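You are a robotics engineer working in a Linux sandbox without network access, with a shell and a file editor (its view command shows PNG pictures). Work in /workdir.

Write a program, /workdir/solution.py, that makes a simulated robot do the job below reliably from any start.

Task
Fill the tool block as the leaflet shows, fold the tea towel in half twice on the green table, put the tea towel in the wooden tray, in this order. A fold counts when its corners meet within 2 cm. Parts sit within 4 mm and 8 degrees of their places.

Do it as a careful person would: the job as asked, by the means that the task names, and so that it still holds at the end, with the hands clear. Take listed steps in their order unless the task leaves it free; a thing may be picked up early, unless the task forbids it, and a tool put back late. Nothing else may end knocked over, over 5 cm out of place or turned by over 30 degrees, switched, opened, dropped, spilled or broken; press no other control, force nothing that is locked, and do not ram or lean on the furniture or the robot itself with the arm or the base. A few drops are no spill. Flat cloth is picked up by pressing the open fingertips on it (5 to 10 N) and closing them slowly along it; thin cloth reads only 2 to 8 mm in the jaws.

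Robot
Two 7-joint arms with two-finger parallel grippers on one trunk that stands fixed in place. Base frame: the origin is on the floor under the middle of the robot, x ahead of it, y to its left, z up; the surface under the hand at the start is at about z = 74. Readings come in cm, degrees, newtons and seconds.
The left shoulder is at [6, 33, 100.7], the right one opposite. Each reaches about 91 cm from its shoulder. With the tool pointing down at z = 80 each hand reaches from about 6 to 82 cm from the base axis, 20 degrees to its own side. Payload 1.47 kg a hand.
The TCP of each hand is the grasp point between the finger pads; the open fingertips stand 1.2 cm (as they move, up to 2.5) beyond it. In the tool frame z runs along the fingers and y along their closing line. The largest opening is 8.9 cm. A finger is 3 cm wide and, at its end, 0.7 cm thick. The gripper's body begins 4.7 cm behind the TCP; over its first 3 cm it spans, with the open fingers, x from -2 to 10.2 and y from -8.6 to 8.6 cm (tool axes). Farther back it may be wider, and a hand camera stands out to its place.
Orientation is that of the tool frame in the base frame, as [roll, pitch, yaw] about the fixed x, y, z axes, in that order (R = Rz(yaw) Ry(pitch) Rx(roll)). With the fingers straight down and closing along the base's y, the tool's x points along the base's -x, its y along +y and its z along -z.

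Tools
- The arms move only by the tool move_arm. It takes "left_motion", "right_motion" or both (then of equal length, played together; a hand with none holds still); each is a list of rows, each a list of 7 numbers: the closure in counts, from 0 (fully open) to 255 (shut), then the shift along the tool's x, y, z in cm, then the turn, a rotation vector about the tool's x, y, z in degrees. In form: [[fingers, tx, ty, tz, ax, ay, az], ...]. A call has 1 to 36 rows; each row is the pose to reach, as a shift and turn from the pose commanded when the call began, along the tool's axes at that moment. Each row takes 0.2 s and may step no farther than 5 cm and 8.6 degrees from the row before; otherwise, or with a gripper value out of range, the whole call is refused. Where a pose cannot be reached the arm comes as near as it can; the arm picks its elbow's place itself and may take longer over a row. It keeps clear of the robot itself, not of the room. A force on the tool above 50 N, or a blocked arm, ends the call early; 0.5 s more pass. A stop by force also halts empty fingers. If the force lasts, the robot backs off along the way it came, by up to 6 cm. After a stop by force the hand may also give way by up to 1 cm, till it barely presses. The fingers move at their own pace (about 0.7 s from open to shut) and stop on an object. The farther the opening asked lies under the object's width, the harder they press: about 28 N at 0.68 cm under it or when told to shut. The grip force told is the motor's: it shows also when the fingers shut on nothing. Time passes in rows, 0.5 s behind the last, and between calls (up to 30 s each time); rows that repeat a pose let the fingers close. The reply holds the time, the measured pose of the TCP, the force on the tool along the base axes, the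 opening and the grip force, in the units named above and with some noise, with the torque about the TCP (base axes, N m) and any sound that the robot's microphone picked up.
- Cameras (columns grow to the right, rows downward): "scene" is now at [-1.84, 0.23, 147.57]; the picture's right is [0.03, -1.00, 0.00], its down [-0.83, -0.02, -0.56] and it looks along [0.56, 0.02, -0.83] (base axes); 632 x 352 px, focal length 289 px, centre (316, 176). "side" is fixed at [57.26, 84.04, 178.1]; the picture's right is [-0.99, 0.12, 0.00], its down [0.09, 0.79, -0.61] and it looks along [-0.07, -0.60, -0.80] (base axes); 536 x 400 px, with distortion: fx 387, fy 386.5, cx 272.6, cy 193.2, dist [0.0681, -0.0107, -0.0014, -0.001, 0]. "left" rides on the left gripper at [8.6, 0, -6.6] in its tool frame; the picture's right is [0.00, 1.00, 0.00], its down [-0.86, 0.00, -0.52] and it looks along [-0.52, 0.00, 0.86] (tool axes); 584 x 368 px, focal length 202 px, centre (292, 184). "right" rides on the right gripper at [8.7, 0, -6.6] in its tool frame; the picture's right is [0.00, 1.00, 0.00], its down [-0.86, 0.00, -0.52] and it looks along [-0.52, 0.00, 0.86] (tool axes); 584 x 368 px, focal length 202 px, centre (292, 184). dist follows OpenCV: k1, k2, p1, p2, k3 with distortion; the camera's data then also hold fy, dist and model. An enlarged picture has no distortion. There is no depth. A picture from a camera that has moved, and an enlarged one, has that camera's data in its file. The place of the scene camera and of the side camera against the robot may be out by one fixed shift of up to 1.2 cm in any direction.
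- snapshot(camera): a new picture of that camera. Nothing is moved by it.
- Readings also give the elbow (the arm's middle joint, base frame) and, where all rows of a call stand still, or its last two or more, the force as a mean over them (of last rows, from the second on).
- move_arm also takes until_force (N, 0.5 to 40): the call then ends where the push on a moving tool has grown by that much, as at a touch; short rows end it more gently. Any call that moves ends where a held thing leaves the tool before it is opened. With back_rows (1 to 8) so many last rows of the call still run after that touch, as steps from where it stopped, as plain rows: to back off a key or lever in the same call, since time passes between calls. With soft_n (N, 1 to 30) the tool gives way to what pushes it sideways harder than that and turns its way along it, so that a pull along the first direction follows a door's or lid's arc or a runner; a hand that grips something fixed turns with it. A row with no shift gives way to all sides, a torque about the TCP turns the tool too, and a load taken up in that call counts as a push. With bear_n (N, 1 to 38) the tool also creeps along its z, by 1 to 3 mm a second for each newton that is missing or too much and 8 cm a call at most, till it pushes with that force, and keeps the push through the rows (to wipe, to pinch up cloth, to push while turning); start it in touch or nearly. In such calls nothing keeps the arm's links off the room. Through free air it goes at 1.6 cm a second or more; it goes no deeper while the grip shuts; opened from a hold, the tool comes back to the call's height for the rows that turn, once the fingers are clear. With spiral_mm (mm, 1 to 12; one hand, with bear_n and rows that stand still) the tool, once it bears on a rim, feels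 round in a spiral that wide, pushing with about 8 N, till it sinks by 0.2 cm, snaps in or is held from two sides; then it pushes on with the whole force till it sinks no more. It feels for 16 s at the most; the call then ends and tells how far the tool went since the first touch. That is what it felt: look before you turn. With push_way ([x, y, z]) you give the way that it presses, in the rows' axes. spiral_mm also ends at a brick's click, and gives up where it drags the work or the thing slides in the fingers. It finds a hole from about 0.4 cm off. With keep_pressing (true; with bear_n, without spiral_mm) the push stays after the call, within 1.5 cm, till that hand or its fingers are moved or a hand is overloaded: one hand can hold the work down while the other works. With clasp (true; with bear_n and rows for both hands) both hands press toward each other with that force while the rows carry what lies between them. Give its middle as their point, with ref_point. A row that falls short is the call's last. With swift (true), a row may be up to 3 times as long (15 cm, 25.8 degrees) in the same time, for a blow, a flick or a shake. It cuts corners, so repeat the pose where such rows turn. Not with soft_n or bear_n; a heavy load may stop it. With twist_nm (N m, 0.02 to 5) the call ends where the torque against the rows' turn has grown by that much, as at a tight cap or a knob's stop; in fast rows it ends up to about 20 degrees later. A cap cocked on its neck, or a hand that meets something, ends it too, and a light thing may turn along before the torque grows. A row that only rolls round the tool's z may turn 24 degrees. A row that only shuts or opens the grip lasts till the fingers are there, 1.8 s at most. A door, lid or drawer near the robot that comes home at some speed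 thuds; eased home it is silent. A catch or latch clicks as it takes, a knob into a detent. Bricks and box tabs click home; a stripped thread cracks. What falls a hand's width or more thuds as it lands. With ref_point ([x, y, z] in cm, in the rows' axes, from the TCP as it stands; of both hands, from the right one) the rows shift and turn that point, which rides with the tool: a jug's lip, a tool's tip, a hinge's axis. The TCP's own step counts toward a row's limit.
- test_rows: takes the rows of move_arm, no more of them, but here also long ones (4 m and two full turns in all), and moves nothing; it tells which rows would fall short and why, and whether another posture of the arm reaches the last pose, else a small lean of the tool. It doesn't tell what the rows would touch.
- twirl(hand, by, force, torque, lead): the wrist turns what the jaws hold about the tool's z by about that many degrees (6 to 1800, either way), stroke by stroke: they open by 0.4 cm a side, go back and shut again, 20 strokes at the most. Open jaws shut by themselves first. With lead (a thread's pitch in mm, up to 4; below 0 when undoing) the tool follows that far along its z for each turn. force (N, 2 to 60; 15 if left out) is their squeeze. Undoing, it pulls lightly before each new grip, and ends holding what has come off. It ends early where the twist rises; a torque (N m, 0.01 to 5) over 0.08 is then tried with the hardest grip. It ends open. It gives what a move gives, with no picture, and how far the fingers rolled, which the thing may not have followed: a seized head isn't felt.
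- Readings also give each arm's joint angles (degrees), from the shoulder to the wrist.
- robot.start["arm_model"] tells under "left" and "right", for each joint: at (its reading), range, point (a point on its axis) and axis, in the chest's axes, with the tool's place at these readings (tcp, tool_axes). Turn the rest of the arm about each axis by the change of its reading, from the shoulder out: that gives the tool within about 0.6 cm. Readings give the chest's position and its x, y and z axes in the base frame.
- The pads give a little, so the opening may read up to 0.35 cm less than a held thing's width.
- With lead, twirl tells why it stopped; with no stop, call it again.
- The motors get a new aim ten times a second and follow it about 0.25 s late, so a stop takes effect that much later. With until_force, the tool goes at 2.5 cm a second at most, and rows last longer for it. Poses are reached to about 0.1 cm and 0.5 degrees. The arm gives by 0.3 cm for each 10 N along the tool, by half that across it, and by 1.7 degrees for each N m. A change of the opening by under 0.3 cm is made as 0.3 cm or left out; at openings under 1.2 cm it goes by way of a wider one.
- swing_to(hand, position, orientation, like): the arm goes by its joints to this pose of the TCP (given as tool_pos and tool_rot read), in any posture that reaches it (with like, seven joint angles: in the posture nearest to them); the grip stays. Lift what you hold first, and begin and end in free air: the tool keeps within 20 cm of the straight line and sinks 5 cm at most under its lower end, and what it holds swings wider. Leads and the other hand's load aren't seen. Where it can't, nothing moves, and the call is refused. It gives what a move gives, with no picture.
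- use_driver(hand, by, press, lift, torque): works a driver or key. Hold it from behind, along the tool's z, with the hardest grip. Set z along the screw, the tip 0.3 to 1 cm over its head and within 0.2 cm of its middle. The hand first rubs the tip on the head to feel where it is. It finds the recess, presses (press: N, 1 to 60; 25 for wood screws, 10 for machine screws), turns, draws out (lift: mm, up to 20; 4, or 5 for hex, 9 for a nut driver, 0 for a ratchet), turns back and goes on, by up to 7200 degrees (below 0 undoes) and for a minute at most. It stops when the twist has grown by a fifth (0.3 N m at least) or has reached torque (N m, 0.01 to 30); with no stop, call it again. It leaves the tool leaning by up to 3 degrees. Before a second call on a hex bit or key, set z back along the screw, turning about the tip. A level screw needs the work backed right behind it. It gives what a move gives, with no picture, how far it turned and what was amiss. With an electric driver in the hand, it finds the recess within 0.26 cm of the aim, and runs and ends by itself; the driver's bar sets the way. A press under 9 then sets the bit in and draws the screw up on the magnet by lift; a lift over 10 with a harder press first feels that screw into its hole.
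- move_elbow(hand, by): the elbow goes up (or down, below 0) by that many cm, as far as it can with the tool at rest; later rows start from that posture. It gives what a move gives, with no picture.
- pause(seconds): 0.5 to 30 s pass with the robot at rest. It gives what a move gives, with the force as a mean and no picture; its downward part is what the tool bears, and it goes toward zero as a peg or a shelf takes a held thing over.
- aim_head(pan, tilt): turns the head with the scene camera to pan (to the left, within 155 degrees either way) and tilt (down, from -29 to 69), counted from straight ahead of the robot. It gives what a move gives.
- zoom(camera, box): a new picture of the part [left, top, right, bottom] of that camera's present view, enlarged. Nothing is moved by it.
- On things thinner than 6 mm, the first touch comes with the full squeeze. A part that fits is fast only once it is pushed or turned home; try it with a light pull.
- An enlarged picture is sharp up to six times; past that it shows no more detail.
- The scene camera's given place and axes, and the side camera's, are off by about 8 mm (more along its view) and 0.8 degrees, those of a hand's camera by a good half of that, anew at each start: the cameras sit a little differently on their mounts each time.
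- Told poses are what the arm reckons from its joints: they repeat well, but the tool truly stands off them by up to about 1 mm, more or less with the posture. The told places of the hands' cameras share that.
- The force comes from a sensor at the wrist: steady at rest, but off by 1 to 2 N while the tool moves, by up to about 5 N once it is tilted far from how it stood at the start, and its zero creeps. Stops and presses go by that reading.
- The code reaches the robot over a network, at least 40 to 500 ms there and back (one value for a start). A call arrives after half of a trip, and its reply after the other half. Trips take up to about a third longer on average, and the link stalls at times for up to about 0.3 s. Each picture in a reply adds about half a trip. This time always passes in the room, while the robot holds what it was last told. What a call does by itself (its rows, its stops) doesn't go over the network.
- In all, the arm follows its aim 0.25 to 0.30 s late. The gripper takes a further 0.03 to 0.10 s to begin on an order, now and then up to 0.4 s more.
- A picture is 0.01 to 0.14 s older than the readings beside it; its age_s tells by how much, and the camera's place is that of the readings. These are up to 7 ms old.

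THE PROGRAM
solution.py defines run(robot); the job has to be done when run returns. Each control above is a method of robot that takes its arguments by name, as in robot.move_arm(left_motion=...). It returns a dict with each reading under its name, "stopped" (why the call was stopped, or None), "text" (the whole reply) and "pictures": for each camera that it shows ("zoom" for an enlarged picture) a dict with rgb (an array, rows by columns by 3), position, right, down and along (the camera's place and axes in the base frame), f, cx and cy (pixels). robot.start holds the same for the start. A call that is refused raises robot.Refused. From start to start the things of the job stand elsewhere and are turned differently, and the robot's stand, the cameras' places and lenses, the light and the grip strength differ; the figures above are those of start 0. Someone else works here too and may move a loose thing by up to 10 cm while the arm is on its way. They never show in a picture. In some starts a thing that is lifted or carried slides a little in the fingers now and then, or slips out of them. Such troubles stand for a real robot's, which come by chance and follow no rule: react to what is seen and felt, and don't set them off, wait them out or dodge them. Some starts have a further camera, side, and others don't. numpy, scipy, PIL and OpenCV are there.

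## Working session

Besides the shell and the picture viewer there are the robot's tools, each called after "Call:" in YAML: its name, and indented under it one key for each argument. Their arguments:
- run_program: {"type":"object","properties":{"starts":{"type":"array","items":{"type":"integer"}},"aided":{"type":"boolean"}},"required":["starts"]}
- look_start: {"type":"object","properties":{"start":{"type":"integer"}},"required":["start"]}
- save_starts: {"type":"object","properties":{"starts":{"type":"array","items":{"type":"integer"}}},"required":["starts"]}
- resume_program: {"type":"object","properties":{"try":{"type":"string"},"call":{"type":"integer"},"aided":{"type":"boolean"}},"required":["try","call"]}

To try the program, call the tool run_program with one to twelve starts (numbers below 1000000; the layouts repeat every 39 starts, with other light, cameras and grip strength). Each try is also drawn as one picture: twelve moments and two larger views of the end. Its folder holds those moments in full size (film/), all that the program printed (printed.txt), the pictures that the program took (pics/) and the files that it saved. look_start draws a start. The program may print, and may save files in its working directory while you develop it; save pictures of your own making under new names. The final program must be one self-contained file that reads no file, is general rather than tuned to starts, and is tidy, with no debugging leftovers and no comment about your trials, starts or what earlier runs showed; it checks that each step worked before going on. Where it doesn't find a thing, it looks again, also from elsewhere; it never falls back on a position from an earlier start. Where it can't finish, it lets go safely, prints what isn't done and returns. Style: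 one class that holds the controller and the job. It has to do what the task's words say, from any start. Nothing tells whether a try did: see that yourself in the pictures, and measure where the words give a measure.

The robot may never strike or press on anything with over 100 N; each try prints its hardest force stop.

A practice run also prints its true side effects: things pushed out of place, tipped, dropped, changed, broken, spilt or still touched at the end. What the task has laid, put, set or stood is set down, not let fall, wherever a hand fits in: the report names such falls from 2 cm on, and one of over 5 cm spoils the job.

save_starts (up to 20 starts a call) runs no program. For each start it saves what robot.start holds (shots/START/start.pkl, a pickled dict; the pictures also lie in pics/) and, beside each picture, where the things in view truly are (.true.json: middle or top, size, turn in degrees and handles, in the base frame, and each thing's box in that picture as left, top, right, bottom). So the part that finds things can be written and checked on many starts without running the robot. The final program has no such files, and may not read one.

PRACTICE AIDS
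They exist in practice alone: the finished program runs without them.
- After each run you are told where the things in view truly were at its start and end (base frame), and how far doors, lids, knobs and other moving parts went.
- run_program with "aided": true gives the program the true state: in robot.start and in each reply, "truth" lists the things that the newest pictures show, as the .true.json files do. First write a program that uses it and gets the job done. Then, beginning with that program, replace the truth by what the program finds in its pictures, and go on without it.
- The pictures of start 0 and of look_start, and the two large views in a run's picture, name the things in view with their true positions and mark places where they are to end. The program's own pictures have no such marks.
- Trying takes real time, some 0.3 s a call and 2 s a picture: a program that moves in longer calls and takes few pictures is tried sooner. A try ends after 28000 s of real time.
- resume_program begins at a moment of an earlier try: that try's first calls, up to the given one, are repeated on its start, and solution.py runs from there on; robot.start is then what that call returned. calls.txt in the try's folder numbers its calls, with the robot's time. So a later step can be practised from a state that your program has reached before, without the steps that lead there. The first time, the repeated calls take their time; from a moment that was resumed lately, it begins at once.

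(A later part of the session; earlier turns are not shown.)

```bash
cd /workdir && sed -n 1,520p src/e_job.py
```

```text
# -------------------------------------------------------------------------------------- the job

class Job:
    """The controller of both arms, what they have seen on the table, and the steps of the job.

    A step that finds that it didn't work raises RuntimeError; the job then looks and tries anew.
    """

    def __init__(self, robot):
        self.robot, self.reading = robot, robot.start
        self.arms = {hand: arm_chain(robot.start, hand) for hand in HANDS}
        self.opening = {hand: self.width(hand) for hand in HANDS}
        self.lens = {hand: (robot.start["pictures"][hand]["position"] - self.pose(hand)[0]) @ self.pose(hand)[1]
                     for hand in HANDS}
        self.mount = {hand: np.zeros(6) for hand in HANDS}
        self.balance = dict.fromkeys(HANDS)
        self.load = dict.fromkeys(HANDS)
        self.seen = {}
        self.seated, self.offered = set(), set()  # parts in their holes, and those that have been over them
        self.failures = Counter()
        self.viewpoints, self.leads = viewpoints(), []  # where to look from; the leads come first
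        self.unfound = set()
        self.hindered = set()
        self.spine = 90.0  # where the towel's second fold faces
        self.tray_moved = np.zeros(3)
        self.troubles = (RuntimeError, robot.Refused, LookupError, ValueError, cv2.error)

    # ---------------------------------------------------------------------- readings and motion

    def pose(self, hand):
        axes = Rotation.from_euler("xyz", self.reading[f"{hand}_tool_rot"], degrees=True).as_matrix()
        return np.array(self.reading[f"{hand}_tool_pos"]), axes

    def joints(self, hand):
        return np.radians([self.reading[f"{hand}_joint angles"]])

    def width(self, hand):
        return self.reading[f"{hand}_width"]

    def send(self, paths, **options):
        """One call of move_arm, with a row for each pose of the hands' paths."""
        motions = {}
        for hand, path in paths.items():
            position, axes = self.pose(hand)
            openings = np.broadcast_to(self.opening[hand], len(path))
            motions[f"{hand}_motion"] = [
                [round(255 * (1 - min(opening / FULL_OPENING, 1))), *((p - position) @ axes).tolist(),
                 *np.degrees(turn_between(axes, r) @ axes).tolist()] for (p, r), opening in zip(path, openings)]
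            self.opening[hand] = float(openings[-1])
        self.reading = self.robot.move_arm(**motions, **options)
        self.check_loads()
        return self.reading["stopped"]

    def check_loads(self):
        """Notices by the opening when a load is gone, or has slid so far that it hangs by its cap or stem."""
        for hand, load in self.load.items():
            if load and self.width(hand) < 0.25:
                self.load[hand] = None
                self.lose(load.colour, self.pose(hand)[0])
                raise RuntimeError(f"the {NAMES[load.colour]} slipped out of the fingers")
            if load and not load.hangs and self.width(hand) < load.gripped - 0.17:
                load.foot, load.hangs = load.foot - KIND[load.colour].slide * load.axis, True
                raise RuntimeError(f"the {NAMES[load.colour]} has slid far in the fingers")

    def move(self, hand, poses, step=4.0, **options):
        """Goes through the poses in straight lines; gives the reason if it was stopped."""
        path = [self.pose(hand)]
        for pose in poses:
            if norm(pose[0] - path[-1][0]) > 0.02 or norm(turn_between(path[-1][1], pose[1])) > 0.002:
                path += between(path[-1], pose, step, 6.5) + [pose]
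        for first in range(1, len(path), 22):
            rows = path[first:first + 22]
            if self.send({hand: rows + rows[-1:]}, **options):
                return self.reading["stopped"]
        return None

    def glide(self, ways, step, **options):
        """Takes the hands through their poses together without a halt; gives the reason if it was stopped."""
        paths = {hand: [self.pose(hand)] for hand in ways}
        for poses in zip(*ways.values()):
            count = max(len(between(paths[hand][-1], pose, step, 6.5)) for hand, pose in zip(ways, poses))
            for hand, pose in zip(ways, poses):
                paths[hand] += between(paths[hand][-1], pose, step, 6.5, count)
        for first in range(1, max(map(len, paths.values())), 35):
            rows = {hand: path[first:first + 35] for hand, path in paths.items()}
            if self.send({hand: path + path[-1:] for hand, path in rows.items()}, **options):
                return self.reading["stopped"]
        return None

    def go(self, hand, poses, step=4.0, **options):
        """A move that has to get there."""
        stopped = self.move(hand, poses, step, **options)
        position, axes = self.pose(hand)
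        if stopped or norm(position - poses[-1][0]) > 0.7 or norm(turn_between(axes, poses[-1][1])) > 0.05:
            if not options:
                self.hindered.add(hand)
            raise RuntimeError(f"the {hand} hand didn't get through ({stopped or 'it fell short'})")

    def set_opening(self, hand, opening):
        if abs(opening - self.opening[hand]) > 0.01:
            self.opening[hand] = opening
            self.send({hand: [self.pose(hand)]})

    def obstacles(self, hand, without=()):
        """What this hand has to keep clear of."""
        bodies = [solid((60, 0, TABLE - 20), np.eye(3), (200, 200, 20), -0.3)]
        if "near edge" in self.seen:
            bodies.append(solid((self.where("near edge") + TABLE_SIZE[0] + 20, 0, 120), np.eye(3), (20, 200, 80)))
        if "right edge" in self.seen:
            bodies.append(solid((60, self.where("right edge") - 20, 120), np.eye(3), (200, 20, 80), 1.0))
        for name, size, margin in (("block", BLOCK_SIZE, 0.0), ("tray", TRAY_SIZE, 1.0)):
            if name in self.seen and name not in without:
                pose = self.where(name)
                bodies.append(solid(place(pose, Z * size[2] / 2), turn(Z, pose[2]), size / 2, margin))
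        if "leaflet" in self.seen:
            pose, (depth, width, height) = self.where("leaflet"), LEAFLET_SIZE
            for side in (-1, 1):
                axes = turn(Z, pose[2]) @ turn(Y, -side * np.degrees(np.arctan2(depth / 2, height)))
                half = (0.1, width / 2 + 0.7, np.hypot(depth / 2, height) / 2)
                bodies.append(solid(place(pose, (side * depth / 4, 0, height / 2)), axes, half, 0.7))
        for colour in KIND.keys() - set(without):
            if colour in self.seated:
                bodies += part_solids(colour, self.seat(colour), turn(Z, self.where("block")[2]))
            elif colour in self.seen:
                foot, axis = self.where(colour)
                bodies += part_solids(colour, foot, frame_along(axis), 0.1)
        if "other arm" in without:
            return bodies
        other = OTHER[hand]
        position, axes = self.pose(other)
        bodies.append(solid(position + axes @ (3, 0, -8), axes, (8, 8.6, 10.5), 2.0))
        links = link_points(self.arms[other], self.joints(other))[0]
        return bodies + [solid(point, np.eye(3), (0, 0, 0), LINK_RADIUS + 2) for point in links[2:]]

    def path_is_safe(self, hand, path, bodies):
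        """Whether the arm's links stay clear along a joint path, or at least come little nearer."""
        links = link_points(self.arms[hand], path)
        needed = min(LINK_RADIUS, clearance(links[:1], bodies, LINK_RADIUS) - 0.3)
        return clearance(links, bodies, LINK_RADIUS) >= needed

    def good_postures(self, hand, poses, bodies):
        """Joint angles at the first pose from which the arm can follow the others, best first."""
        arm = self.arms[hand]

        def merit(path):
            return ease(arm, path) - 2 * abs(path[0] - self.joints(hand)).max()

        for path in sorted(postures(arm, poses), key=merit, reverse=True):
            if clearance(link_points(arm, path), bodies, LINK_RADIUS + 1) > LINK_RADIUS + 0.7:
                yield path[0]

    def can_follow(self, hand, poses, without=()):
        bodies = self.obstacles(hand, [*without, "other arm"])
        return next(self.good_postures(hand, poses, bodies), None) is not None

    def route_to(self, hand, goal, then, bodies):
        """A clear route to the goal that lets the arm go on through then, and the ease of it all."""
        start = self.pose(hand)
        for route in islice(free_routes(start, goal, self.width(hand), bodies, self.load[hand]), 6):
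            for path in follow(self.arms[hand], self.joints(hand), [start, *route]):
                for onward in follow(self.arms[hand], path[-1:], [goal, *then]):
                    if self.path_is_safe(hand, np.vstack([path, onward]), bodies):
                        return route, ease(self.arms[hand], onward)
        return None, -np.inf

    def travel(self, hand, goal, then=(), watch=None):
        """Takes the hand to the goal through free air, in a posture that can go on through then.

        watch is called while the hand is still well short of the goal.
        """
        bodies = self.obstacles(hand)
        route, merit = self.route_to(hand, goal, then, bodies)
        if route and merit < 45 and not self.load[hand]:
            best = max((ease(self.arms[hand], path) for path in postures(self.arms[hand], [goal, *then])), default=0)
            wanting = merit < best - 15
        else:
            wanting = route is None
        if wanting or hand in self.hindered:
            self.hindered.discard(hand)
            self.change_posture(hand, goal, then, bodies)
            route = self.route_to(hand, goal, then, bodies)[0]
        if route is None:
            self.back_off(hand)
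            raise RuntimeError(f"the {hand} hand has no clear way")
        step = 3.0 if self.load[hand] else 4.5
        if watch:
            first, route = split_route([self.pose(hand), *route], 15)
            self.go(hand, first, step)
            watch()
        self.go(hand, route, step)

    def back_off(self, hand):
        """Draws a hand that is down among the things gently back along its fingers."""
        position, axes = self.pose(hand)
        if position[2] < TABLE + 20:
            self.move(hand, [(position - 4 * axes[:, 2] + Z, axes)], 0.5, until_force=6)

    def change_posture(self, hand, goal, then, bodies):
        """Brings the arm, high above the table, into a posture that suits the goal, if need be by a plain one."""
        start = self.pose(hand)
        for spot in (perch(start), shifted(start, max(TABLE + 24 - start[0][2], 0) * Z)):
            route = self.route_to(hand, spot, (), bodies)[0]
            if route:
                self.go(hand, route, 4.5)
                if not self.swing_for(hand, goal, then, bodies):
                    self.swing_for(hand, (np.array([46, 20 * self.arms[hand].side, TABLE + 30]), DOWN), (), bodies)
                    self.swing_for(hand, goal, then, bodies)
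                return

    def swing_for(self, hand, goal, then, bodies):
        """Swings the arm to a perch from which it can go to the goal and on; tells whether it found a safe way."""
        arm, width, load = self.arms[hand], self.width(hand), self.load[hand]
        for shift in ((0, 0, 0), (3, 12 * arm.side, 0), (9, 0, -5)):
            rest = shifted(perch(goal), shift)
            for route in islice(free_routes(rest, goal, width, bodies, load), 3):
                for posture in self.good_postures(hand, [rest, *route, *then], bodies):
                    line = np.linspace(self.joints(hand)[0], posture, 25)
                    poses = list(zip(*forward(arm, line)[:2]))
                    if self.path_is_safe(hand, line, bodies) and hand_clearance(poses, width, bodies, load) > 2:
                        self.swing(hand, rest, posture)
                        return True
        return False

    def swing(self, hand, pose, posture):
        angles = Rotation.from_matrix(pose[1]).as_euler("xyz", degrees=True)
        self.reading = self.robot.swing_to(hand=hand, position=pose[0].tolist(), orientation=angles.tolist(),
                                           like=np.degrees(posture).tolist())
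        if self.reading["stopped"]:
            raise RuntimeError(f"the {hand} arm was stopped in its swing ({self.reading['stopped']})")

    def park(self, hand):
        side = self.arms[hand].side
        spot = np.array([34.0, 48.0 if side > 0 else -36.0, TABLE + 30])
        if norm(self.pose(hand)[0] - spot) > 1:
            self.travel(hand, (spot, hand_axes(30 * side)))

    # ----------------------------------------------------------------------------------- looking

    def eye(self, hand):
        position, axes = self.pose(hand)
        return position + axes @ self.lens[hand]

    def calibrate(self, hand):
        """Finds how the hand's camera really sits, from the open fingers in its picture."""
        self.set_opening(hand, FULL_OPENING)
        for box in ([117, 130, 467, 350], [92, 110, 492, 362], [0, 0, 584, 368]):
            raw = self.robot.zoom(camera=hand, box=box)["pictures"]["zoom"]
            pic = develop(raw, self.eye(hand), np.zeros(6), self.balance[hand])
            mount = fit_mount(pic, self.pose(hand), self.width(hand))
            if mount is not None:
                self.mount[hand] = mount
                return True
        return False

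    def picture(self, hand, raw=None):
        """A picture of the hand's camera, with the robot and the leaflet marked as not free."""
        raw = raw or self.robot.snapshot(camera=hand)["pictures"][hand]
        pic = develop(raw, self.eye(hand), self.mount[hand], self.balance[hand])
        self.balance[hand] = pic.balance
        for seen_hand in HANDS:
            position, axes = self.pose(seen_hand)
            pieces = hand_pieces(round(self.width(seen_hand), 1))
            for piece in pieces[:-3] if seen_hand == hand else pieces:
                pic.free *= 1 - silhouette(pic, position + piece @ axes.T, 0.1 if seen_hand == hand else 1.0)
        links = link_points(self.arms[OTHER[hand]], self.joints(OTHER[hand]))[0]
        for ends in zip(links, links[1:]):
            pic.free *= 1 - silhouette(pic, np.array(ends), LINK_RADIUS)
        return pic

    def where(self, name):
        return self.seen[name].place

    def seat(self, colour):
        """Where the part's foot stands when it is home in its hole."""
        return place(self.where("block"), HOLES[colour] - KIND[colour].hole_depth * Z)

    def remember(self, name, found, doubt, moved=False):
        """Keeps a sighting, unless an earlier one, still believed, was much surer."""
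        if found is not None and (moved or name not in self.seen or doubt < 1.3 * self.seen[name].doubt):
            self.seen[name] = Record(place=found, doubt=doubt)

    def lose(self, name, spot):
        """Notes that a thing has to be looked for, first from around this spot."""
        if name in self.seen:
            self.seen[name].doubt = np.inf
        hand = "left" if spot[1] > -8 else "right"
        outward = heading(spot - self.arms[hand].points[0])
        for back, height, aside in ((3, 21, 0), (3, 17, 55), (3, 17, -55), (14, 20, 0), (-9, 20, 0), (4, 19, 160)):
            x, y = spot[:2] - back * turn(Z, outward)[:2, 0]
            self.leads.append((hand, x, y, height, outward + aside * self.arms[hand].side))

    def without_parts(self, pic, hand):
        """The picture with the seated parts and the hand's load marked as not free."""
        clouds = [part_points(colour, self.seat(colour), Z) for colour in self.seated]
        if self.load[hand]:
            (position, axes), load = self.pose(hand), self.load[hand]
            clouds.append(position + part_points(load.colour, load.foot, load.axis) @ axes.T)
        return covered(pic, clouds, 0.1)

    def note_block(self, pic, hand):
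        """Finds the block where it was, else anywhere in the picture; tells whether it did."""
        pose, moved = None, False
        if "block" in self.seen:
            pose = fit_block(self.without_parts(pic, hand), self.where("block"))
        if pose is None:
            pose = search_block(pic, partial(self.before_leaflet, pic))
            pose = None if pose is None else fit_block(pic, pose)
            moved = pose is not None and "block" in self.seen and norm((pose - self.where("block"))[:2]) > 2
        if pose is None:
            return False
        self.remember("block", pose, max(norm(place(pose, Z) - pic.origin), 28), moved)
        return True

    def before_leaflet(self, pic, points):
        """Which points on the table the leaflet doesn't hide in this picture."""
        points = np.asarray(points)[..., :2]
        if "leaflet" not in self.seen or not points.size:
            return np.ones(points.shape[:-1], bool)
        pose = self.where("leaflet")
        hidden = silhouette(pic, place(pose, leaflet_points()), 0.5).astype(np.float32)
        pixels = project(pic, np.concatenate([points, np.full_like(points[..., :1], TABLE + 2)], axis=-1))
        return (sample(hidden, pixels) < 0.5) | ((points - pose[:2]) @ turn(Z, pose[2])[:2, 0] < -LEAFLET_SIZE[0] / 2)

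    def open_table(self, points, margin=0.5, things=("block", "tray", "leaflet", "towel")):
        """Which points lie on the table, clear of these things."""
        points = np.asarray(points)
        good = np.ones(points.shape[:-1], bool)
        for axis, name in enumerate(("near edge", "right edge")):
            if name in self.seen:
                half = TABLE_SIZE[axis] / 2
                good &= abs(points[..., axis] - self.where(name) - half) < half - margin + 2
        sizes = {"block": BLOCK_SIZE, "tray": TRAY_SIZE, "leaflet": LEAFLET_SIZE, "towel": TOWEL_SIZE}
        for name in self.seen.keys() & things:
            good &= ~within_footprint(self.where(name)[:3], sizes[name], points, margin)
        return good

    def note_edges(self, pic, doubt):
        """Notes the table's edges; green that begins well inside a known edge begins behind something."""
        for name, edge in zip(("near edge", "right edge"), find_table(pic)):
            if edge is not None and (name not in self.seen or edge < self.where(name) + self.seen[name].doubt):
                self.remember(name, edge, doubt)

    def note_furniture(self, pic, hand):
        self.note_edges(pic, 0.3)
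        if "near edge" in self.seen:
            pose, score = find_leaflet(pic, self.where("near edge"))
            self.remember("leaflet", pose, 1.5 / max(score, 0.01) ** 3, score > 0.65)
        self.note_block(pic, hand)
        self.note_tray(pic)
        self.remember("towel", *find_towel(pic, lambda points: self.before_leaflet(pic, points)
                                           & self.open_table(points, 0, ("block", "leaflet"))))

    def note_tray(self, pic):
        """Finds the tray where it was, or else where it has been moved to."""
        rough = search_tray(pic, self.where("block") if "block" in self.seen else None)
        pose, score = fit_tray(pic, self.where("tray"), 0) if "tray" in self.seen else (None, 0)
        moved = False
        if rough is not None or pose is not None:
            other, other_score = fit_tray(pic, pose, 12) if rough is None else fit_tray(pic, rough, 2)
            if other_score > max(1.3 * score + 0.06, 0.22):
                pose, score, moved = other, other_score, True
        if score > 0.22:
            self.remember("tray", pose, norm(place(pose, Z) - pic.origin) / score, moved)

    def loose_parts(self):
        return [colour for colour in KIND if colour not in self.seated
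                and all(not load or load.colour != colour for load in self.load.values())]

    def is_credible(self, colour, foot):
        """Whether to believe a close view of a part; in the hand's shade the grey vials look alike."""
        known = self.seen.keys() & VIALS.keys() - self.missing()
        here = {other for other in known if norm(self.where(other)[0] - foot) < 2.5}
        return COLOURS[colour][0] is not None or colour in here or not (here or colour in known)

    def note_parts(self, pic, expected=None):
        """Takes over what the picture shows of the loose parts; tells whether it found the expected one.

        Once a part has given trouble, it may also lie on the towel or, if it is a vial, on its side.
        """
        loose = self.loose_parts()
        strays = {colour for colour in loose if self.failures[colour]}

        def allowed(points):
            things = ["block", "tray", "leaflet"] + ([] if strays else ["towel"])
            return self.open_table(points, -0.3, things) & self.before_leaflet(pic, points)

        ground = colour_map(pic, "green") + 0.5 * bool(strays) * (colour_map(pic, "paper") + colour_map(pic, "stripe"))
        found = find_vials(pic, allowed, ground, bool(strays & VIALS.keys())) if VIALS.keys() & loose else {}
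        found.update({colour: find_tool(pic, colour, allowed) for colour in TOOLS.keys() & loose})
        if expected:
            found = {colour: part for colour, part in found.items() if part and self.is_credible(colour, part[0])}
            found[expected] = found.get(expected) or find_again(pic, expected, *self.where(expected))
        for colour in loose:
            if colour in self.seen and shows_bare_table(pic, colour, *self.where(colour)):
                if not found.get(colour):
                    self.lose(colour, self.where(colour)[0])
                del self.seen[colour]
            if found.get(colour):
                self.remember(colour, found[colour], max(norm(found[colour][0] - pic.origin), 25), colour == expected)
            elif colour in self.offered & self.missing():
                home = find_again(pic, colour, self.seat(colour), Z)
                if home and norm(home[0] - self.seat(colour)) < 0.5:
                    self.seated.add(colour)
        return bool(found.get(expected))

    def missing(self):
        wanted = ["near edge", "right edge", "leaflet", "block", "tray", "towel", *self.loose_parts()]
        return {name for name in wanted if name not in self.seen or self.seen[name].doubt == np.inf}

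    def look_from(self, hand, x, y, height, yaw):
        """A picture from this viewpoint, or from as near it as the hand can get."""
        if abs(self.pose(OTHER[hand])[0][1] - y) < 36:
            self.park(OTHER[hand])
        self.rise(hand)
        spot, bodies = np.array([x, y, TABLE + height]), self.obstacles(hand)
        inward = unit((np.array([35, 10 * self.arms[hand].side, 0]) - spot) * (X + Y))
        goals = ((spot + back * inward + back * Z / 2, hand_axes(yaw)) for back in range(0, 25, 4))
        goal = next((goal for goal in goals if hand_clearance([goal], 3.0, bodies, self.load[hand]) > 1.5
                     and self.can_follow(hand, [goal])), None)
        if goal is None:
            raise RuntimeError(f"the {hand} hand has no room there")
        self.set_opening(hand, 0.0)
        self.travel(hand, goal)
        return self.picture(hand)

    def survey(self, least=0):
        """Looks from one place after another, so many at the least, till what went missing is found."""
        for count in range(len(self.leads) + len(VIEWPOINTS)):
            if count >= least and self.missing() <= self.unfound:
                break
            if count == 6:
                self.failures.update(self.missing())
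            hand, *view = self.leads.pop(0) if self.leads else next(self.viewpoints)
            try:
                pic = self.look_from(hand, *view)
            except self.troubles as trouble:
                print(f"Leaving out a viewpoint: {trouble}.")
                continue
            self.note_furniture(pic, hand)
            self.note_parts(pic)
        self.leads, self.unfound = [], self.missing()

    # ------------------------------------------------------------------------- planning for parts

    def ways_to_hole(self, load):
        """Ways to seat the load: the hand's poses above the hole, at home, drawn back and off."""
        if not load.can_stand:
            return
        kind, row = KIND[load.colour], wrap(self.where("block")[2] - 90, 180)
        bodies = self.obstacles("left", [load.colour, "other arm"])
        for aside in (0, 180) if load.colour in FLAT_HEADS else (0, -10, 10, -20, 20, 180):
            home = pose_for(load, self.seat(load.colour), hand_axes(row + aside, load.lean))
            way = [shifted(home, (kind.hole_depth + 4.5) * Z), home, shifted(home, -6 * home[1][:, 2])]
            if (hand_clearance(way[:2], load.width, bodies) > 0.05
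                    and hand_clearance(way[1:], load.width + kind.release, bodies) > -0.1):
                yield way + [(way[-1][0] - 4 * X + 3 * Z, hand_axes(row + aside, min(load.lean, 10)))]

    def free_spots(self, origin, bodies):
        """Roomy spots on the table within the left hand's easy reach, those near the origin first."""
        spots = np.c_[GRID[::8, ::8].reshape(-1, 2), np.full(GRID[::8, ::8].size // 2, TABLE)]
        reach = np.linalg.norm((spots - self.arms["left"].points[0])[:, :2], axis=1)
        way = np.linalg.norm((spots - origin)[:, :2], axis=1)
        room = np.min([distance_to(body, spots + 2 * Z) for body in bodies], axis=0)
        good = self.open_table(spots, 3.5) & (room > 3.5) & (way > 4)
        good &= (reach > 28) & (reach < 69) & (spots[:, 1] > -10)
        return spots[good][np.argsort((way - 4 * np.minimum(room, 7))[good])][:60:3]

    def ways_aside(self, hand, load, origin):
        """Ways to set the load down where it is taken more easily; a vial upright, if this grasp allows it."""
        def upright(next_load):
            return [[]] if next_load.can_stand else []

        kind, bodies = KIND[load.colour], self.obstacles(hand, [load.colour, "other arm"])[1:]
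        for spot in self.free_spots(origin, bodies):
            if kind is VIAL and load.can_stand:
                outward = heading(spot - self.arms[hand].points[0])
                choices = [(spot, Z, [hand_axes(outward + aside, load.lean) for aside in (0, -30, 30, -70, 70)])]
            else:
                turns = [turn(Z, yaw) for yaw in ((90,) if kind is TOOL else (90, 180, -120))]
                choices = [(spot + kind.radius * Z - 0.4 * kind.length * t @ X, t @ X, [t @ load.level]) for t in turns]
            for foot, axis, turns in choices:
                onward = upright if kind is VIAL and not load.can_stand else self.ways_to_hole
                if (not self.open_table([foot, foot + kind.length * axis], 1.5).all()
                        or next(self.takings("left", load.colour, foot, axis, onward), None) is None):
                    continue
                for axes in turns:
                    home = pose_for(load, foot, axes)
                    way = [shifted(home, 3 * Z), home, shifted(home, kind.hover * Z)]
                    if hand_clearance(way, load.width + 1.5, bodies) > 0.6:
                        yield way

    def takings(self, hand, colour, foot, axis, ways):
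        """Grasps of a part, roomiest first, each with the poses that go on through one of ways(load)."""
        bodies, shoulder = self.obstacles(hand, [colour, "other arm"])[1:], self.arms[hand].points[0]
        grasps, onward = [], {}
        for yaw, lean in grasp_angles(colour, axis, heading(foot - shoulder)):
            pose = grasp_pose(colour, foot, axis, yaw, lean)
            if norm(pose[0] - 24.7 * pose[1][:, 2] - shoulder) < 72:
                grasps.append((yaw, lean, pose, load_of(colour, pose, foot, axis)))
        for spare, needed in ((1.9, 0.7), (1.3, 0.3), (0.8, 0.0)):
            for yaw, lean, pose, load in grasps:
                hover, hold = hover_pose(colour, pose), (lean, *load.axis.round(1))
                if onward.get(hold) == [] or hand_clearance([hover, pose], load.width + spare, bodies) < needed:
                    continue
                if hold not in onward:
                    onward[hold] = list(islice(ways(load), 3))
                for way in onward[hold]:
                    yield Record(hand=hand, colour=colour, yaw=yaw, lean=lean, opening=load.width + spare, load=load,
                                 poses=[hover, pose, shifted(pose, LIFT * Z)], way=way)

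    def plan(self, colour, aside=False):
        """A way to take the part and seat it, or else to set it aside; after failures, another one."""
        foot, axis = self.where(colour)
        hands = sorted(HANDS, key=lambda hand: norm(foot - self.arms[hand].points[0]) - 12 * (hand == "left"))
        skip = 3 * (self.failures[colour] // 3 % 3)
        for hand in hands if aside else ["left"]:
            bodies = self.obstacles(hand, [colour, "other arm"])
            ways = partial(self.ways_aside, hand, origin=foot) if aside else self.ways_to_hole
```

```bash
cd /workdir && sed -n 520,1014p src/e_job.py
```

```text
            ways = partial(self.ways_aside, hand, origin=foot) if aside else self.ways_to_hole
            for plan in islice(self.takings(hand, colour, foot, axis, ways), skip, 60):
                if not self.can_follow(hand, plan.poses + plan.way, [colour]):
                    continue
                for route in islice(free_routes(plan.poses[-1], plan.way[0], plan.load.width, bodies, plan.load), 2):
                    if self.can_follow(hand, plan.poses + route + plan.way, [colour]):
                        plan.poses, plan.aside = plan.poses + route + plan.way, aside
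                        return plan
        return None

    def next_plan(self):
        """The plan for the next part, or for one that stands in its way."""
        known = [colour for colour in self.loose_parts() if colour not in self.missing()]
        due = [colour for colour in known if colour in TOOLS or self.seated >= TOOLS.keys()]
        due.sort(key=lambda colour: (self.failures[colour] // 2, norm(self.where(colour)[0] - self.seat("yellow"))))
        near = [colour for colour in known if colour not in due
                and any(norm(self.where(colour)[0] - self.where(other)[0]) < 12 for other in due)]
        for aside, colours in ((False, due), (True, due + near)):
            for colour in colours:
                plan = self.plan(colour, aside)
                if plan:
                    return plan
        for colour in due:
            self.failures[colour] += 1
            self.lose(colour, self.where(colour)[0])
        raise RuntimeError("no part that is due can be taken" if due else "no part that is due is in sight")

    # -------------------------------------------------------------------------- filling the block

    def make_room(self, hand, poses):
        """Parks the other hand if it is anywhere near these poses."""
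        other = self.pose(OTHER[hand])[0]
        if min(norm((pose[0] - other)[:2]) for pose in dense([self.pose(hand), *poses], 5, 180)) < 42:
            self.park(OTHER[hand])

    def rise(self, hand):
        """Lifts a hand that is down at the table straight up."""
        if self.pose(hand)[0][2] < TABLE + 5:
            self.move(hand, [shifted(self.pose(hand), 4 * Z)], 1.0, until_force=8)

    def pick(self, plan):
        """Takes the part and lifts it; where it turns out to lie otherwise, it leaves it for a new plan."""
        hand, colour, kind = plan.hand, plan.colour, KIND[plan.colour]
        planned_axis = self.where(colour)[1]
        self.make_room(hand, plan.poses)
        self.rise(hand)
        self.set_opening(hand, min(plan.opening, self.opening[hand]))
        self.travel(hand, plan.poses[0], plan.poses[1:])
        self.set_opening(hand, plan.opening)
        if not self.note_parts(self.picture(hand), colour):
            if colour in self.seen:
                self.lose(colour, plan.poses[1][0])
            raise RuntimeError(f"the {NAMES[colour]} isn't where it was seen")
        foot, axis = self.where(colour)
        yaw = plan.yaw + (wrap(heading(axis) - heading(planned_axis)) if axis[2] < 0.7 else 0)
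        grasp = grasp_pose(colour, foot, axis, yaw, plan.lean)
        hover = hover_pose(colour, grasp)
        if (norm(grasp[0] - plan.poses[1][0]) > 1.5 or axis @ planned_axis < 0.99
                or hand_clearance([hover, grasp], plan.opening, self.obstacles(hand, [colour])[1:]) < 0):
            return
        self.go(hand, [hover])
        self.go(hand, [shifted(grasp, 0.6 * Z * (kind is TOOL))], 0.5, until_force=4)
        if kind is TOOL:
            self.move(hand, [shifted(grasp, -0.9 * Z)], 0.15, until_force=4)
            self.move(hand, [shifted(self.pose(hand), kind.gap * Z)])
        self.set_opening(hand, plan.load.width + 0.4)
        self.set_opening(hand, 0.0)
        if abs(self.width(hand) - plan.load.width) > 0.35:
            self.set_opening(hand, plan.opening)
            self.lose(colour, foot)
            raise RuntimeError(f"the fingers didn't close on the {NAMES[colour]}")
        del self.seen[colour]
        self.load[hand] = Record(**vars(load_of(colour, self.pose(hand), foot, axis)),
                                 gripped=self.width(hand), hangs=False, aside=plan.aside, tries=0)
        self.go(hand, [shifted(self.pose(hand), LIFT * Z)], 1.0)
        self.measure_load(self.picture(hand), hand)

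    def measure_load(self, pic, hand):
        """Looks whether the part sits in the fingers as it was taken, and notes where it has slid to."""
        (position, axes), load = self.pose(hand), self.load[hand]
        foot, axis = position + axes @ load.foot, axes @ load.axis
        clouds = [part_points(colour, self.seat(colour), Z) for colour in self.seated]
        pic = covered(pic, [c[(c - pic.origin) @ pic.axes[2] < (foot - pic.origin) @ pic.axes[2]] for c in clouds], 0.4)
        near, _, near_share = fit_part(pic, load.colour, foot, axis, axes, (0.15, 0.05, 0.15, 0.01), (0.15, 0.08))
        far, _, far_share = max((fit_part(pic, load.colour, foot - slide * axis, axis, axes, (0.4, 0.1, 0.5, 0.01))
                                 for slide in (0, 0.7, 1.3)), key=lambda fit: fit[2])
        if far_share > max(0.48, near_share + 0.2):
            load.foot = load.foot + (far - foot) @ axes
        elif near_share > 0.28 and norm(near - foot) < 0.35:
            load.foot = load.foot + (near - foot) @ axes * (0.8 if load.colour in TOOLS else 0.4)

    def watch_block(self, hand):
        before = self.where("block")
        self.note_block(self.picture(hand), hand)
        if np.ptp([place(pose, box_corners(BLOCK_SIZE)) for pose in (before, self.where("block"))], axis=0).max() > 1.2:
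            raise RuntimeError("the block has been moved")

    def insert(self, hand, way):
        """Carries the load over its hole, aims it by sight, sets it in and lets go."""
        load = self.load[hand]
        colour, kind = load.colour, KIND[load.colour]
        aside = heading(way[1][1] @ Y) - 90 - self.where("block")[2]
        self.make_room(hand, way)
        self.travel(hand, way[0], way[1:], partial(self.watch_block, hand))
        self.offered.add(colour)
        for look in range(4):
            pic = self.picture(hand)
            if not look:
                self.measure_load(pic, hand)
            if not self.note_block(pic, hand) and not look and self.failures[colour] < 4:
                self.lose("block", self.where("block")[:3])
                self.back_off(hand)
                raise RuntimeError("the block isn't in sight")
            home = pose_for(load, self.seat(colour), hand_axes(self.where("block")[2] + aside, load.lean))
            above = shifted(home, (kind.hole_depth + 0.7) * Z)
            miss = above[0] - self.pose(hand)[0]
            if norm(miss[:2]) > 2:
                return
            if self.move(hand, [shifted(above, max(-miss[2], 0) * Z), above], 1.0, until_force=5) or norm(miss) < 0.25:
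                break
        if not self.set_in(hand, home):
            load.tries += 1
            self.move(hand, [shifted(above, 3 * Z)], 0.5, until_force=15)
            raise RuntimeError(f"the {NAMES[colour]} didn't go into its hole")
        self.let_go(hand, load.width + kind.release)
        self.seated.add(colour)
        self.move(hand, [shifted(self.pose(hand), -6 * home[1][:, 2])], 1.5)

    def set_in(self, hand, home):
        """Lowers the load into its hole, feeling round for it on the rim; tells whether it got to the floor."""
        def height():
            return self.pose(hand)[0][2] - home[0][2]

        rim = KIND[self.load[hand].colour].hole_depth
        push = {"bear_n": 8, "push_way": (-Z @ self.pose(hand)[1]).tolist()}
        for _ in range(3):
            if not self.move(hand, [shifted(self.pose(hand), -(height() + 0.7) * Z)], 0.3, until_force=5):
                return False
            if height() < 0.6:
                return True
            before = height()
            self.send({hand: [self.pose(hand)] * 8}, **push)
            if height() > rim - 0.35:
                self.send({hand: [self.pose(hand)] * 3}, spiral_mm=6, **push)
            if height() > before - 0.15:
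                break
        return height() < 0.9

    def let_go(self, hand, opening):
        self.load[hand] = None
        self.set_opening(hand, opening)

    def set_aside(self, hand, way):
        self.make_room(hand, way)
        self.travel(hand, way[0], way[1:])
        self.measure_load(self.picture(hand), hand)
        self.set_down(hand, 4.5)

    def set_down(self, hand, depth):
        """Lowers the load till it touches, by so much at most, lets go and lifts the hand."""
        load = self.load[hand]
        self.move(hand, [shifted(self.pose(hand), -depth * Z)], 0.3, until_force=4)
        position, axes = self.pose(hand)
        self.let_go(hand, load.width + 1.5)
        self.remember(load.colour, (position + axes @ load.foot, axes @ load.axis), 40, True)
        self.go(hand, [shifted((position, axes), KIND[load.colour].hover * Z)], 1.5)

    def deliver(self, hand):
        """Seats the load; where that can't be done from this grasp, sets it down for another."""
        def feasible(ways):
            return next((way for way in islice(ways, 12) if self.can_follow(hand, way)), None)

        load, (position, axes) = self.load[hand], self.pose(hand)
        foot = position + axes @ load.foot
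        if load.hangs and foot[2] < TABLE + 3:
            self.set_down(hand, 3.5)
            return
        way = None if load.aside or load.hangs or load.tries > 1 else feasible(self.ways_to_hole(load))
        if way:
            self.insert(hand, way)
            return
        way = feasible(self.ways_aside(hand, load, foot))
        if way is None:
            load.tries = 0
            raise RuntimeError(f"there is no free spot for the {NAMES[load.colour]}")
        self.set_aside(hand, way)

    def block_is_full(self):
        """Looks over the block; a part that doesn't show in its hole but on the table is due again."""
        x, y, yaw = self.where("block")[:3]
        pic = self.look_from("left", x - 4, y, 27, wrap(yaw - 90, 180))
        self.note_block(pic, "left")
        doubtful = {colour for colour in KIND if not shows_part(pic, colour, self.seat(colour), Z)}
        self.seated -= doubtful
        self.note_parts(pic)
        self.seated |= doubtful - self.seen.keys()
        return not self.loose_parts()

    def fill_block(self):
        setbacks = 0
        for _ in range(150):
            hand, colour = next((hand for hand in HANDS if self.load[hand]), None), None
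            try:
                if not hand or "block" in self.missing():
                    self.survey()
                if "block" in self.missing():
                    raise RuntimeError("the block isn't in sight")
                if hand and self.load[hand]:
                    colour = self.load[hand].colour
                    self.deliver(hand)
                elif self.loose_parts():
                    plan = self.next_plan()
                    colour = plan.colour
                    self.pick(plan)
                elif self.block_is_full():
                    return
            except self.troubles as trouble:
                print(f"Trying again: {trouble}.")
                self.failures[colour] += 1
                self.unfound = set()
                setbacks += 1
                if setbacks > 24:
                    break
        raise RuntimeError("the tool block isn't filled")

    # ------------------------------------------------------------------------------------ the towel

    def look_at_towel(self):
        """The corners of the towel, seen from above it; the tray is noted on the way."""
        self.park("left")
        for back, aside, height in ((4, 0, 27), (4, 0, 32), (8, -10, 35), (-2, 10, 35)):
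            x, y = self.where("towel")[:2] + (-back, aside)
            pic = self.look_from("right", np.clip(x, 33, 58), np.clip(y, self.where("right edge") + 25, 15), height, 0)
            self.note_tray(pic)

            def allowed(points):
                return self.open_table(points, 0, ("block", "leaflet")) & self.before_leaflet(pic, points)

            self.remember("towel", *find_towel(pic, allowed), moved=True)
            in_tray = within_footprint(self.where("tray"), TRAY_SIZE, self.where("towel"))
            corners = towel_corners(pic, allowed, 1.3 if in_tray else 0.3)
            if corners is not None:
                return corners
        raise RuntimeError("the towel isn't in sight")

    def check_towel(self, corners):
        if not towel_lies_at(self.picture("right"), corners, 1.5 + 0.3 * self.failures["towel"]):
            raise RuntimeError("the towel isn't where it was seen")

    def press_on(self, poses, force):
        """Presses the fingertips on the towel at these poses; gives how far they sank beyond them."""
        self.glide({hand: [shifted(pose, 0.6 * Z)] for hand, pose in poses.items()}, 2.0)
        self.send({hand: [self.pose(hand)] * 7 for hand in poses}, bear_n=force)
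        sunk = {hand: self.pose(hand)[0] - pose[0] for hand, pose in poses.items()}
        if max(abs(shift[2]) for shift in sunk.values()) > 0.7:
            raise RuntimeError("the fingertips don't rest on the towel")
        return sunk

    def pinch(self, edges, onward, corners):
        """Pinches all layers of the towel at an edge for each hand, in postures that can go onward."""
        downs = {hand: pinch_pose(edge, edge.opening) for hand, edge in edges.items()}
        for hand, down in downs.items():
            self.opening[hand] = edges[hand].opening
            self.travel(hand, shifted(down, 8 * Z), [down, *onward[hand]])
        self.check_towel(corners)
        sunk = self.press_on(downs, PINCH_PRESS)
        openings = np.r_[np.arange(edges["right"].opening - 0.4, 0, -0.4), 0, 0, 0]
        self.opening.update(dict.fromkeys(edges, openings))
        if self.send({hand: [shifted(pinch_pose(edge, opening), sunk[hand]) for opening in openings]
                      for hand, edge in edges.items()}, bear_n=PINCH_PRESS):
            self.send({hand: [self.pose(hand)] * 3 for hand in edges})
        if min(map(self.width, edges)) < 0.1:
            raise RuntimeError("the fingers took no cloth")

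    def draw(self, ways, step=1.5):
        """Moves the pinched towel, which has to stay in the fingers."""
        stopped = self.glide(ways, step)
        if stopped or min(map(self.width, ways)) < 0.1:
            raise RuntimeError(f"the towel didn't come along ({stopped or 'the fingers are empty'})")

    def release_cloth(self, hands, inward=None, drop=0.0):
        """Opens the fingers slowly, strokes the turned-up edge flat along inward, and lifts the hands."""
        self.opening.update(dict.fromkeys(hands, np.linspace(1.5, RELEASE, 5)))
        self.send({hand: [self.pose(hand)] * 5 for hand in hands})
        if inward is not None:
            bodies = self.obstacles("right", ["other arm"])[1:]
            for reach, tilt in STROKES:
                ways = {hand: stroke_way(self.pose(hand), inward, reach, drop, tilt) for hand in hands}
                if all(hand_clearance(way, RELEASE, bodies) > -0.3 for way in ways.values()):
                    break
            self.glide(ways, 0.7)
        self.lift_off(hands)

    def lift_off(self, hands):
        for _ in range(3):
            ways = {hand: [shifted(self.pose(hand), max(TABLE + 12 - self.pose(hand)[0][2], 1) * Z)] for hand in hands}
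            if not self.glide(ways, 3.0):
                return

    def slide_towel(self, poses, corners):
        """The right hand presses its open fingertips on the towel and slides it through these poses on the table."""
        self.opening["right"] = opening = FULL_OPENING - 0.5
        way = [tip_pose(place(pose, 0.2 * Z), hand_axes(pose[2] - 90), opening) for pose in poses]
        self.travel("right", shifted(way[0], 8 * Z), way)
        self.check_towel(corners)
        sunk = self.press_on({"right": way[0]}, 8)["right"]
        self.glide({"right": [shifted(pose, sunk) for pose in way[1:]]}, 1.2, bear_n=8)
        self.lift_off(["right"])

    def pull_for(self, corners):
        """How far the open towel is drawn away from the robot and the table's edge before it is folded."""
        near = corners[:, 0].min()
        return max(2.0, 30 - near, self.where("near edge") + 3.5 - near)

    def lack_of_room(self, corners, folds):
        """By how much the tray is in the way of the towel's right edge, once that is drawn off the table's edge."""
        near_right, far_right, _, near_left = corners
        leftward, pull = unit(near_left - near_right), 0 if folds else self.pull_for(corners)
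        rim = outline_of(tray_corners(self.where("tray")), 0) - near_right
        along, gap = rim @ np.cross(leftward, Z), rim @ -leftward
        return np.max(0.8 - gap, where=(along > 0) & (along < norm(far_right - near_right) + pull), initial=0)

    def draw_aside(self, corners, folds):
        """Slides the towel away from the tray by its left end."""
        near_right, _, far_left, near_left = corners
        leftward = unit(near_left - near_right)
        spots = [(near_left + far_left) / 2 + way * leftward for way in (-3, self.lack_of_room(corners, folds) - 2)]
        self.slide_towel([(*spot[:2], heading(leftward) - 90) for spot in spots], corners)

    def fold_lengthwise(self, corners):
        """Both hands draw the towel a little off the table's edge and lay its far edge on the near one."""
        near_right, far_right, far_left, near_left = corners
        leftward = unit(far_left + near_left - far_right - near_right)
        inward, half = np.cross(Z, leftward), TOWEL_SIZE / 2
        middle = (far_left + far_right) / 2 + inward * half[1]
        edges, ways, pull = {}, {}, self.pull_for(corners)
        for hand in ("right", "left"):
            side = self.arms[hand].side
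            line = middle + side * leftward * (half[0] - INSET)
            edge = edges[hand] = cloth_edge(side, line - inward * half[1], inward, 0)
            start = edge.spot - inward * (pull + 0.5)
            end = line + inward * (half[1] - edge.bite - pull + 0.95 - 0.15 * side) - (0.65 - 0.15 * side) * leftward
            ways[hand] = [tip_pose(start + 0.8 * Z, edge.axes), *fold_way(start, end, 10, 1.2, edge.axes)]
        self.pinch(edges, {hand: [*way, shifted(way[-1], 7 * inward)] for hand, way in ways.items()}, corners)
        self.draw({hand: way[:1] for hand, way in ways.items()}, 1.0)
        self.draw({hand: way[1:] for hand, way in ways.items()})
        self.release_cloth(HANDS, inward, 0.3)
        self.remember("towel", np.r_[(middle + inward * (half[1] / 2 - pull))[:2], heading(leftward)], 1, True)

    def fold_across(self, corners):
        """The right hand lays the left end of the once folded towel on its right end."""
        near_right, _, _, near_left = corners
        inward = unit(near_right - near_left)
        away = np.cross(Z, inward)
        edge = cloth_edge(-1, near_left + INSET * away, inward, 1)
        end = near_right + (INSET - 0.1) * away - (edge.bite - 0.4) * inward
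        way = fold_way(edge.spot - 0.5 * inward, end, 15, 2.0, edge.axes)
        stroked = stroke_way(way[-1], inward, 7, 0.5, 0)[-1]
        self.pinch({"right": edge}, {"right": [*way, stroked, shifted(stroked, 8 * Z)]}, corners)
        self.draw({"right": way})
        self.release_cloth(["right"], inward, 0.5)
        self.spine = heading(-inward)
        self.remember("towel", np.r_[(corners.mean(axis=0) + 10 * inward)[:2], heading(inward)], 1, True)

    def move_tray(self, change):
        """The right hand takes the tray by a long wall and slides it, changing its pose by so much."""
        def way(tray):
            poses = np.linspace(tray, tray + change, 9)
            return [tip_pose(place(pose, TRAY_GRIP), hand_axes(pose[2]), TRAY_WALL) for pose in poses]

        self.opening["right"] = opening = TRAY_WALL + 1.8
        tray = self.tray_pose()
        self.travel("right", shifted(way(tray)[0], 10 * Z), way(tray))
        self.note_tray(self.picture("right"))
        if norm(way(self.tray_pose())[0][0] - way(tray)[0][0]) > 2:
            raise RuntimeError("the tray isn't where it was seen")
        tray = self.tray_pose()
        grip, *onward = way(tray)
        self.go("right", [shifted(grip, 2.5 * Z)], 3.0)
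        self.go("right", [grip], 0.5, until_force=8)
        self.set_opening("right", 0.0)
        if abs(self.width("right") - TRAY_WALL) > 0.45:
            raise RuntimeError("the fingers missed the tray's wall")
        stopped = self.glide({"right": onward}, 1.0)
        position, axes = self.pose("right")
        spin = wrap(heading(-axes[:, 0]) - tray[2])
        reached = np.r_[(position - turn(Z, tray[2] + spin) @ TRAY_GRIP)[:2], tray[2] + spin]
        self.tray_moved += reached - tray
        self.remember("tray", reached, 100, True)
        self.set_opening("right", opening)
        self.lift_off(["right"])
        if stopped:
            raise RuntimeError(f"the tray didn't come along ({stopped})")

    def tray_pose(self):
        """The tray's pose, with its y toward the long wall that faces left or, once it is turned, the robot."""
        x, y, yaw = self.where("tray")
        return np.array([x, y, wrap(yaw - 45, 180) + 45])

    def bring_to_berth(self, corners, pose, berth):
        """Slides the folded towel from its pose to its berth, turning it where it has room for that."""
        beside = berth + 3.5 * Y
        clear = pose + Y * max(beside[1] - pose[1], 0)
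        self.slide_towel([pose, clear, (clear + beside) / 2, beside, berth], corners)
        self.spine = berth[2]
        self.remember("towel", berth, 1, True)

    def lay_in_tray(self, corners):
        """The next step toward the towel in the tray: the towel is drawn in by its second fold, which holds all
        layers together. For that it is slid to the tray's left, and the tray is turned endwise to it."""
        pose, length = folded_pose(corners, self.spine)
        self.spine, tray = pose[2], self.tray_pose()
        station = np.array([tray[0], max(tray[1], self.where("right edge") + 19), 90])
        berth = station + (0, BERTH, -180)
        if not within_footprint(tray, TRAY_SIZE, outline_of(corners, -1)).any():
            if not is_near(pose, berth, (2.0, 1.3, 7)):
                return self.bring_to_berth(corners, pose, berth)
            if not is_near(tray, station, (1, 1.5, 5)):
                return self.move_tray(station - tray)
        middle = place(pose, X * length / 2)
        middle[2] += TRAY_FLOOR * within_footprint(tray, TRAY_SIZE, middle)
        edge = cloth_edge(1, middle, turn(Z, pose[2]) @ -X, 2)
        self.pinch({"right": edge}, {"right": tray_way(edge, corners, tray)}, corners)
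        self.draw({"right": tray_way(edge, corners, tray)[:2]})
        self.note_tray(self.picture("right"))
        self.draw({"right": tray_way(edge, corners, self.tray_pose())[2:]})
        self.release_cloth(["right"])
        self.remember("towel", self.where("tray"), 1, True)

    def put_towel_away(self):
        """Folds the towel twice and lays it in the tray, choosing each step by how the towel lies."""
        for _ in range(20):
            try:
                corners, slack = self.look_at_towel(), 0.5 * self.failures["towel"]
                folds = folds_of(corners, 2.2 + slack)
                if within_footprint(self.where("tray"), TRAY_SIZE, corners, 1.0).all():
                    if is_near(self.tray_moved, 0, (1.5, 1.5, 5)):
                        return
                    self.move_tray(-self.tray_moved)
                elif folds is None:
                    raise RuntimeError("the towel lies askew")
                elif folds < 2 and self.lack_of_room(corners, folds) > 0.5 + slack:
                    self.draw_aside(corners, folds)
                else:
                    (self.fold_lengthwise, self.fold_across, self.lay_in_tray)[folds](corners)
            except self.troubles as trouble:
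                print(f"Trying again: {trouble}.")
                self.failures["towel"] += 1
                low = [hand for hand in HANDS if self.pose(hand)[0][2] < TABLE + 10]
                if low:
                    self.release_cloth(low)
        raise RuntimeError("the tea towel isn't folded and in the tray")

    # ------------------------------------------------------------------------------- the whole job

    def look_round(self):
        scene = self.robot.start["pictures"]["scene"]
        self.note_edges(develop(scene, np.array(scene["position"]), np.zeros(6)), 6)
        for hand in HANDS:
            self.calibrate(hand)
        pictures = {hand: self.picture(hand, self.robot.start["pictures"][hand]) for hand in HANDS}
        for hand, pic in pictures.items():
            self.note_furniture(pic, hand)
        for pic in pictures.values():
            self.note_parts(pic)
        self.survey(4)

    def put_loads_down(self):
        """Sets down what the hands still hold, on a free spot if there is a way to one."""
        for hand in HANDS:
            try:
                if self.load[hand]:
                    self.load[hand].aside = True
                    self.deliver(hand)
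            except self.troubles as trouble:
                print(f"Setting it down where it is: {trouble}.")
                if self.load[hand]:
                    self.set_down(hand, self.pose(hand)[0][2] - TABLE)

    def run(self):
        steps = [("looking over the table", self.look_round), ("filling the tool block", self.fill_block),
                 ("folding the tea towel and laying it in the tray", self.put_towel_away)]
        try:
            while steps:
                steps[0][1]()
                steps.pop(0)
            print("The job is done.")
        except self.troubles as trouble:
            print(f"Giving up: {trouble}. Not done: {'; '.join(name for name, _ in steps)}.")
            try:
                self.put_loads_down()
                for hand in HANDS:
                    self.park(hand)
            except self.troubles as last:
                print(f"The hands stay where they are: {last}.")
```

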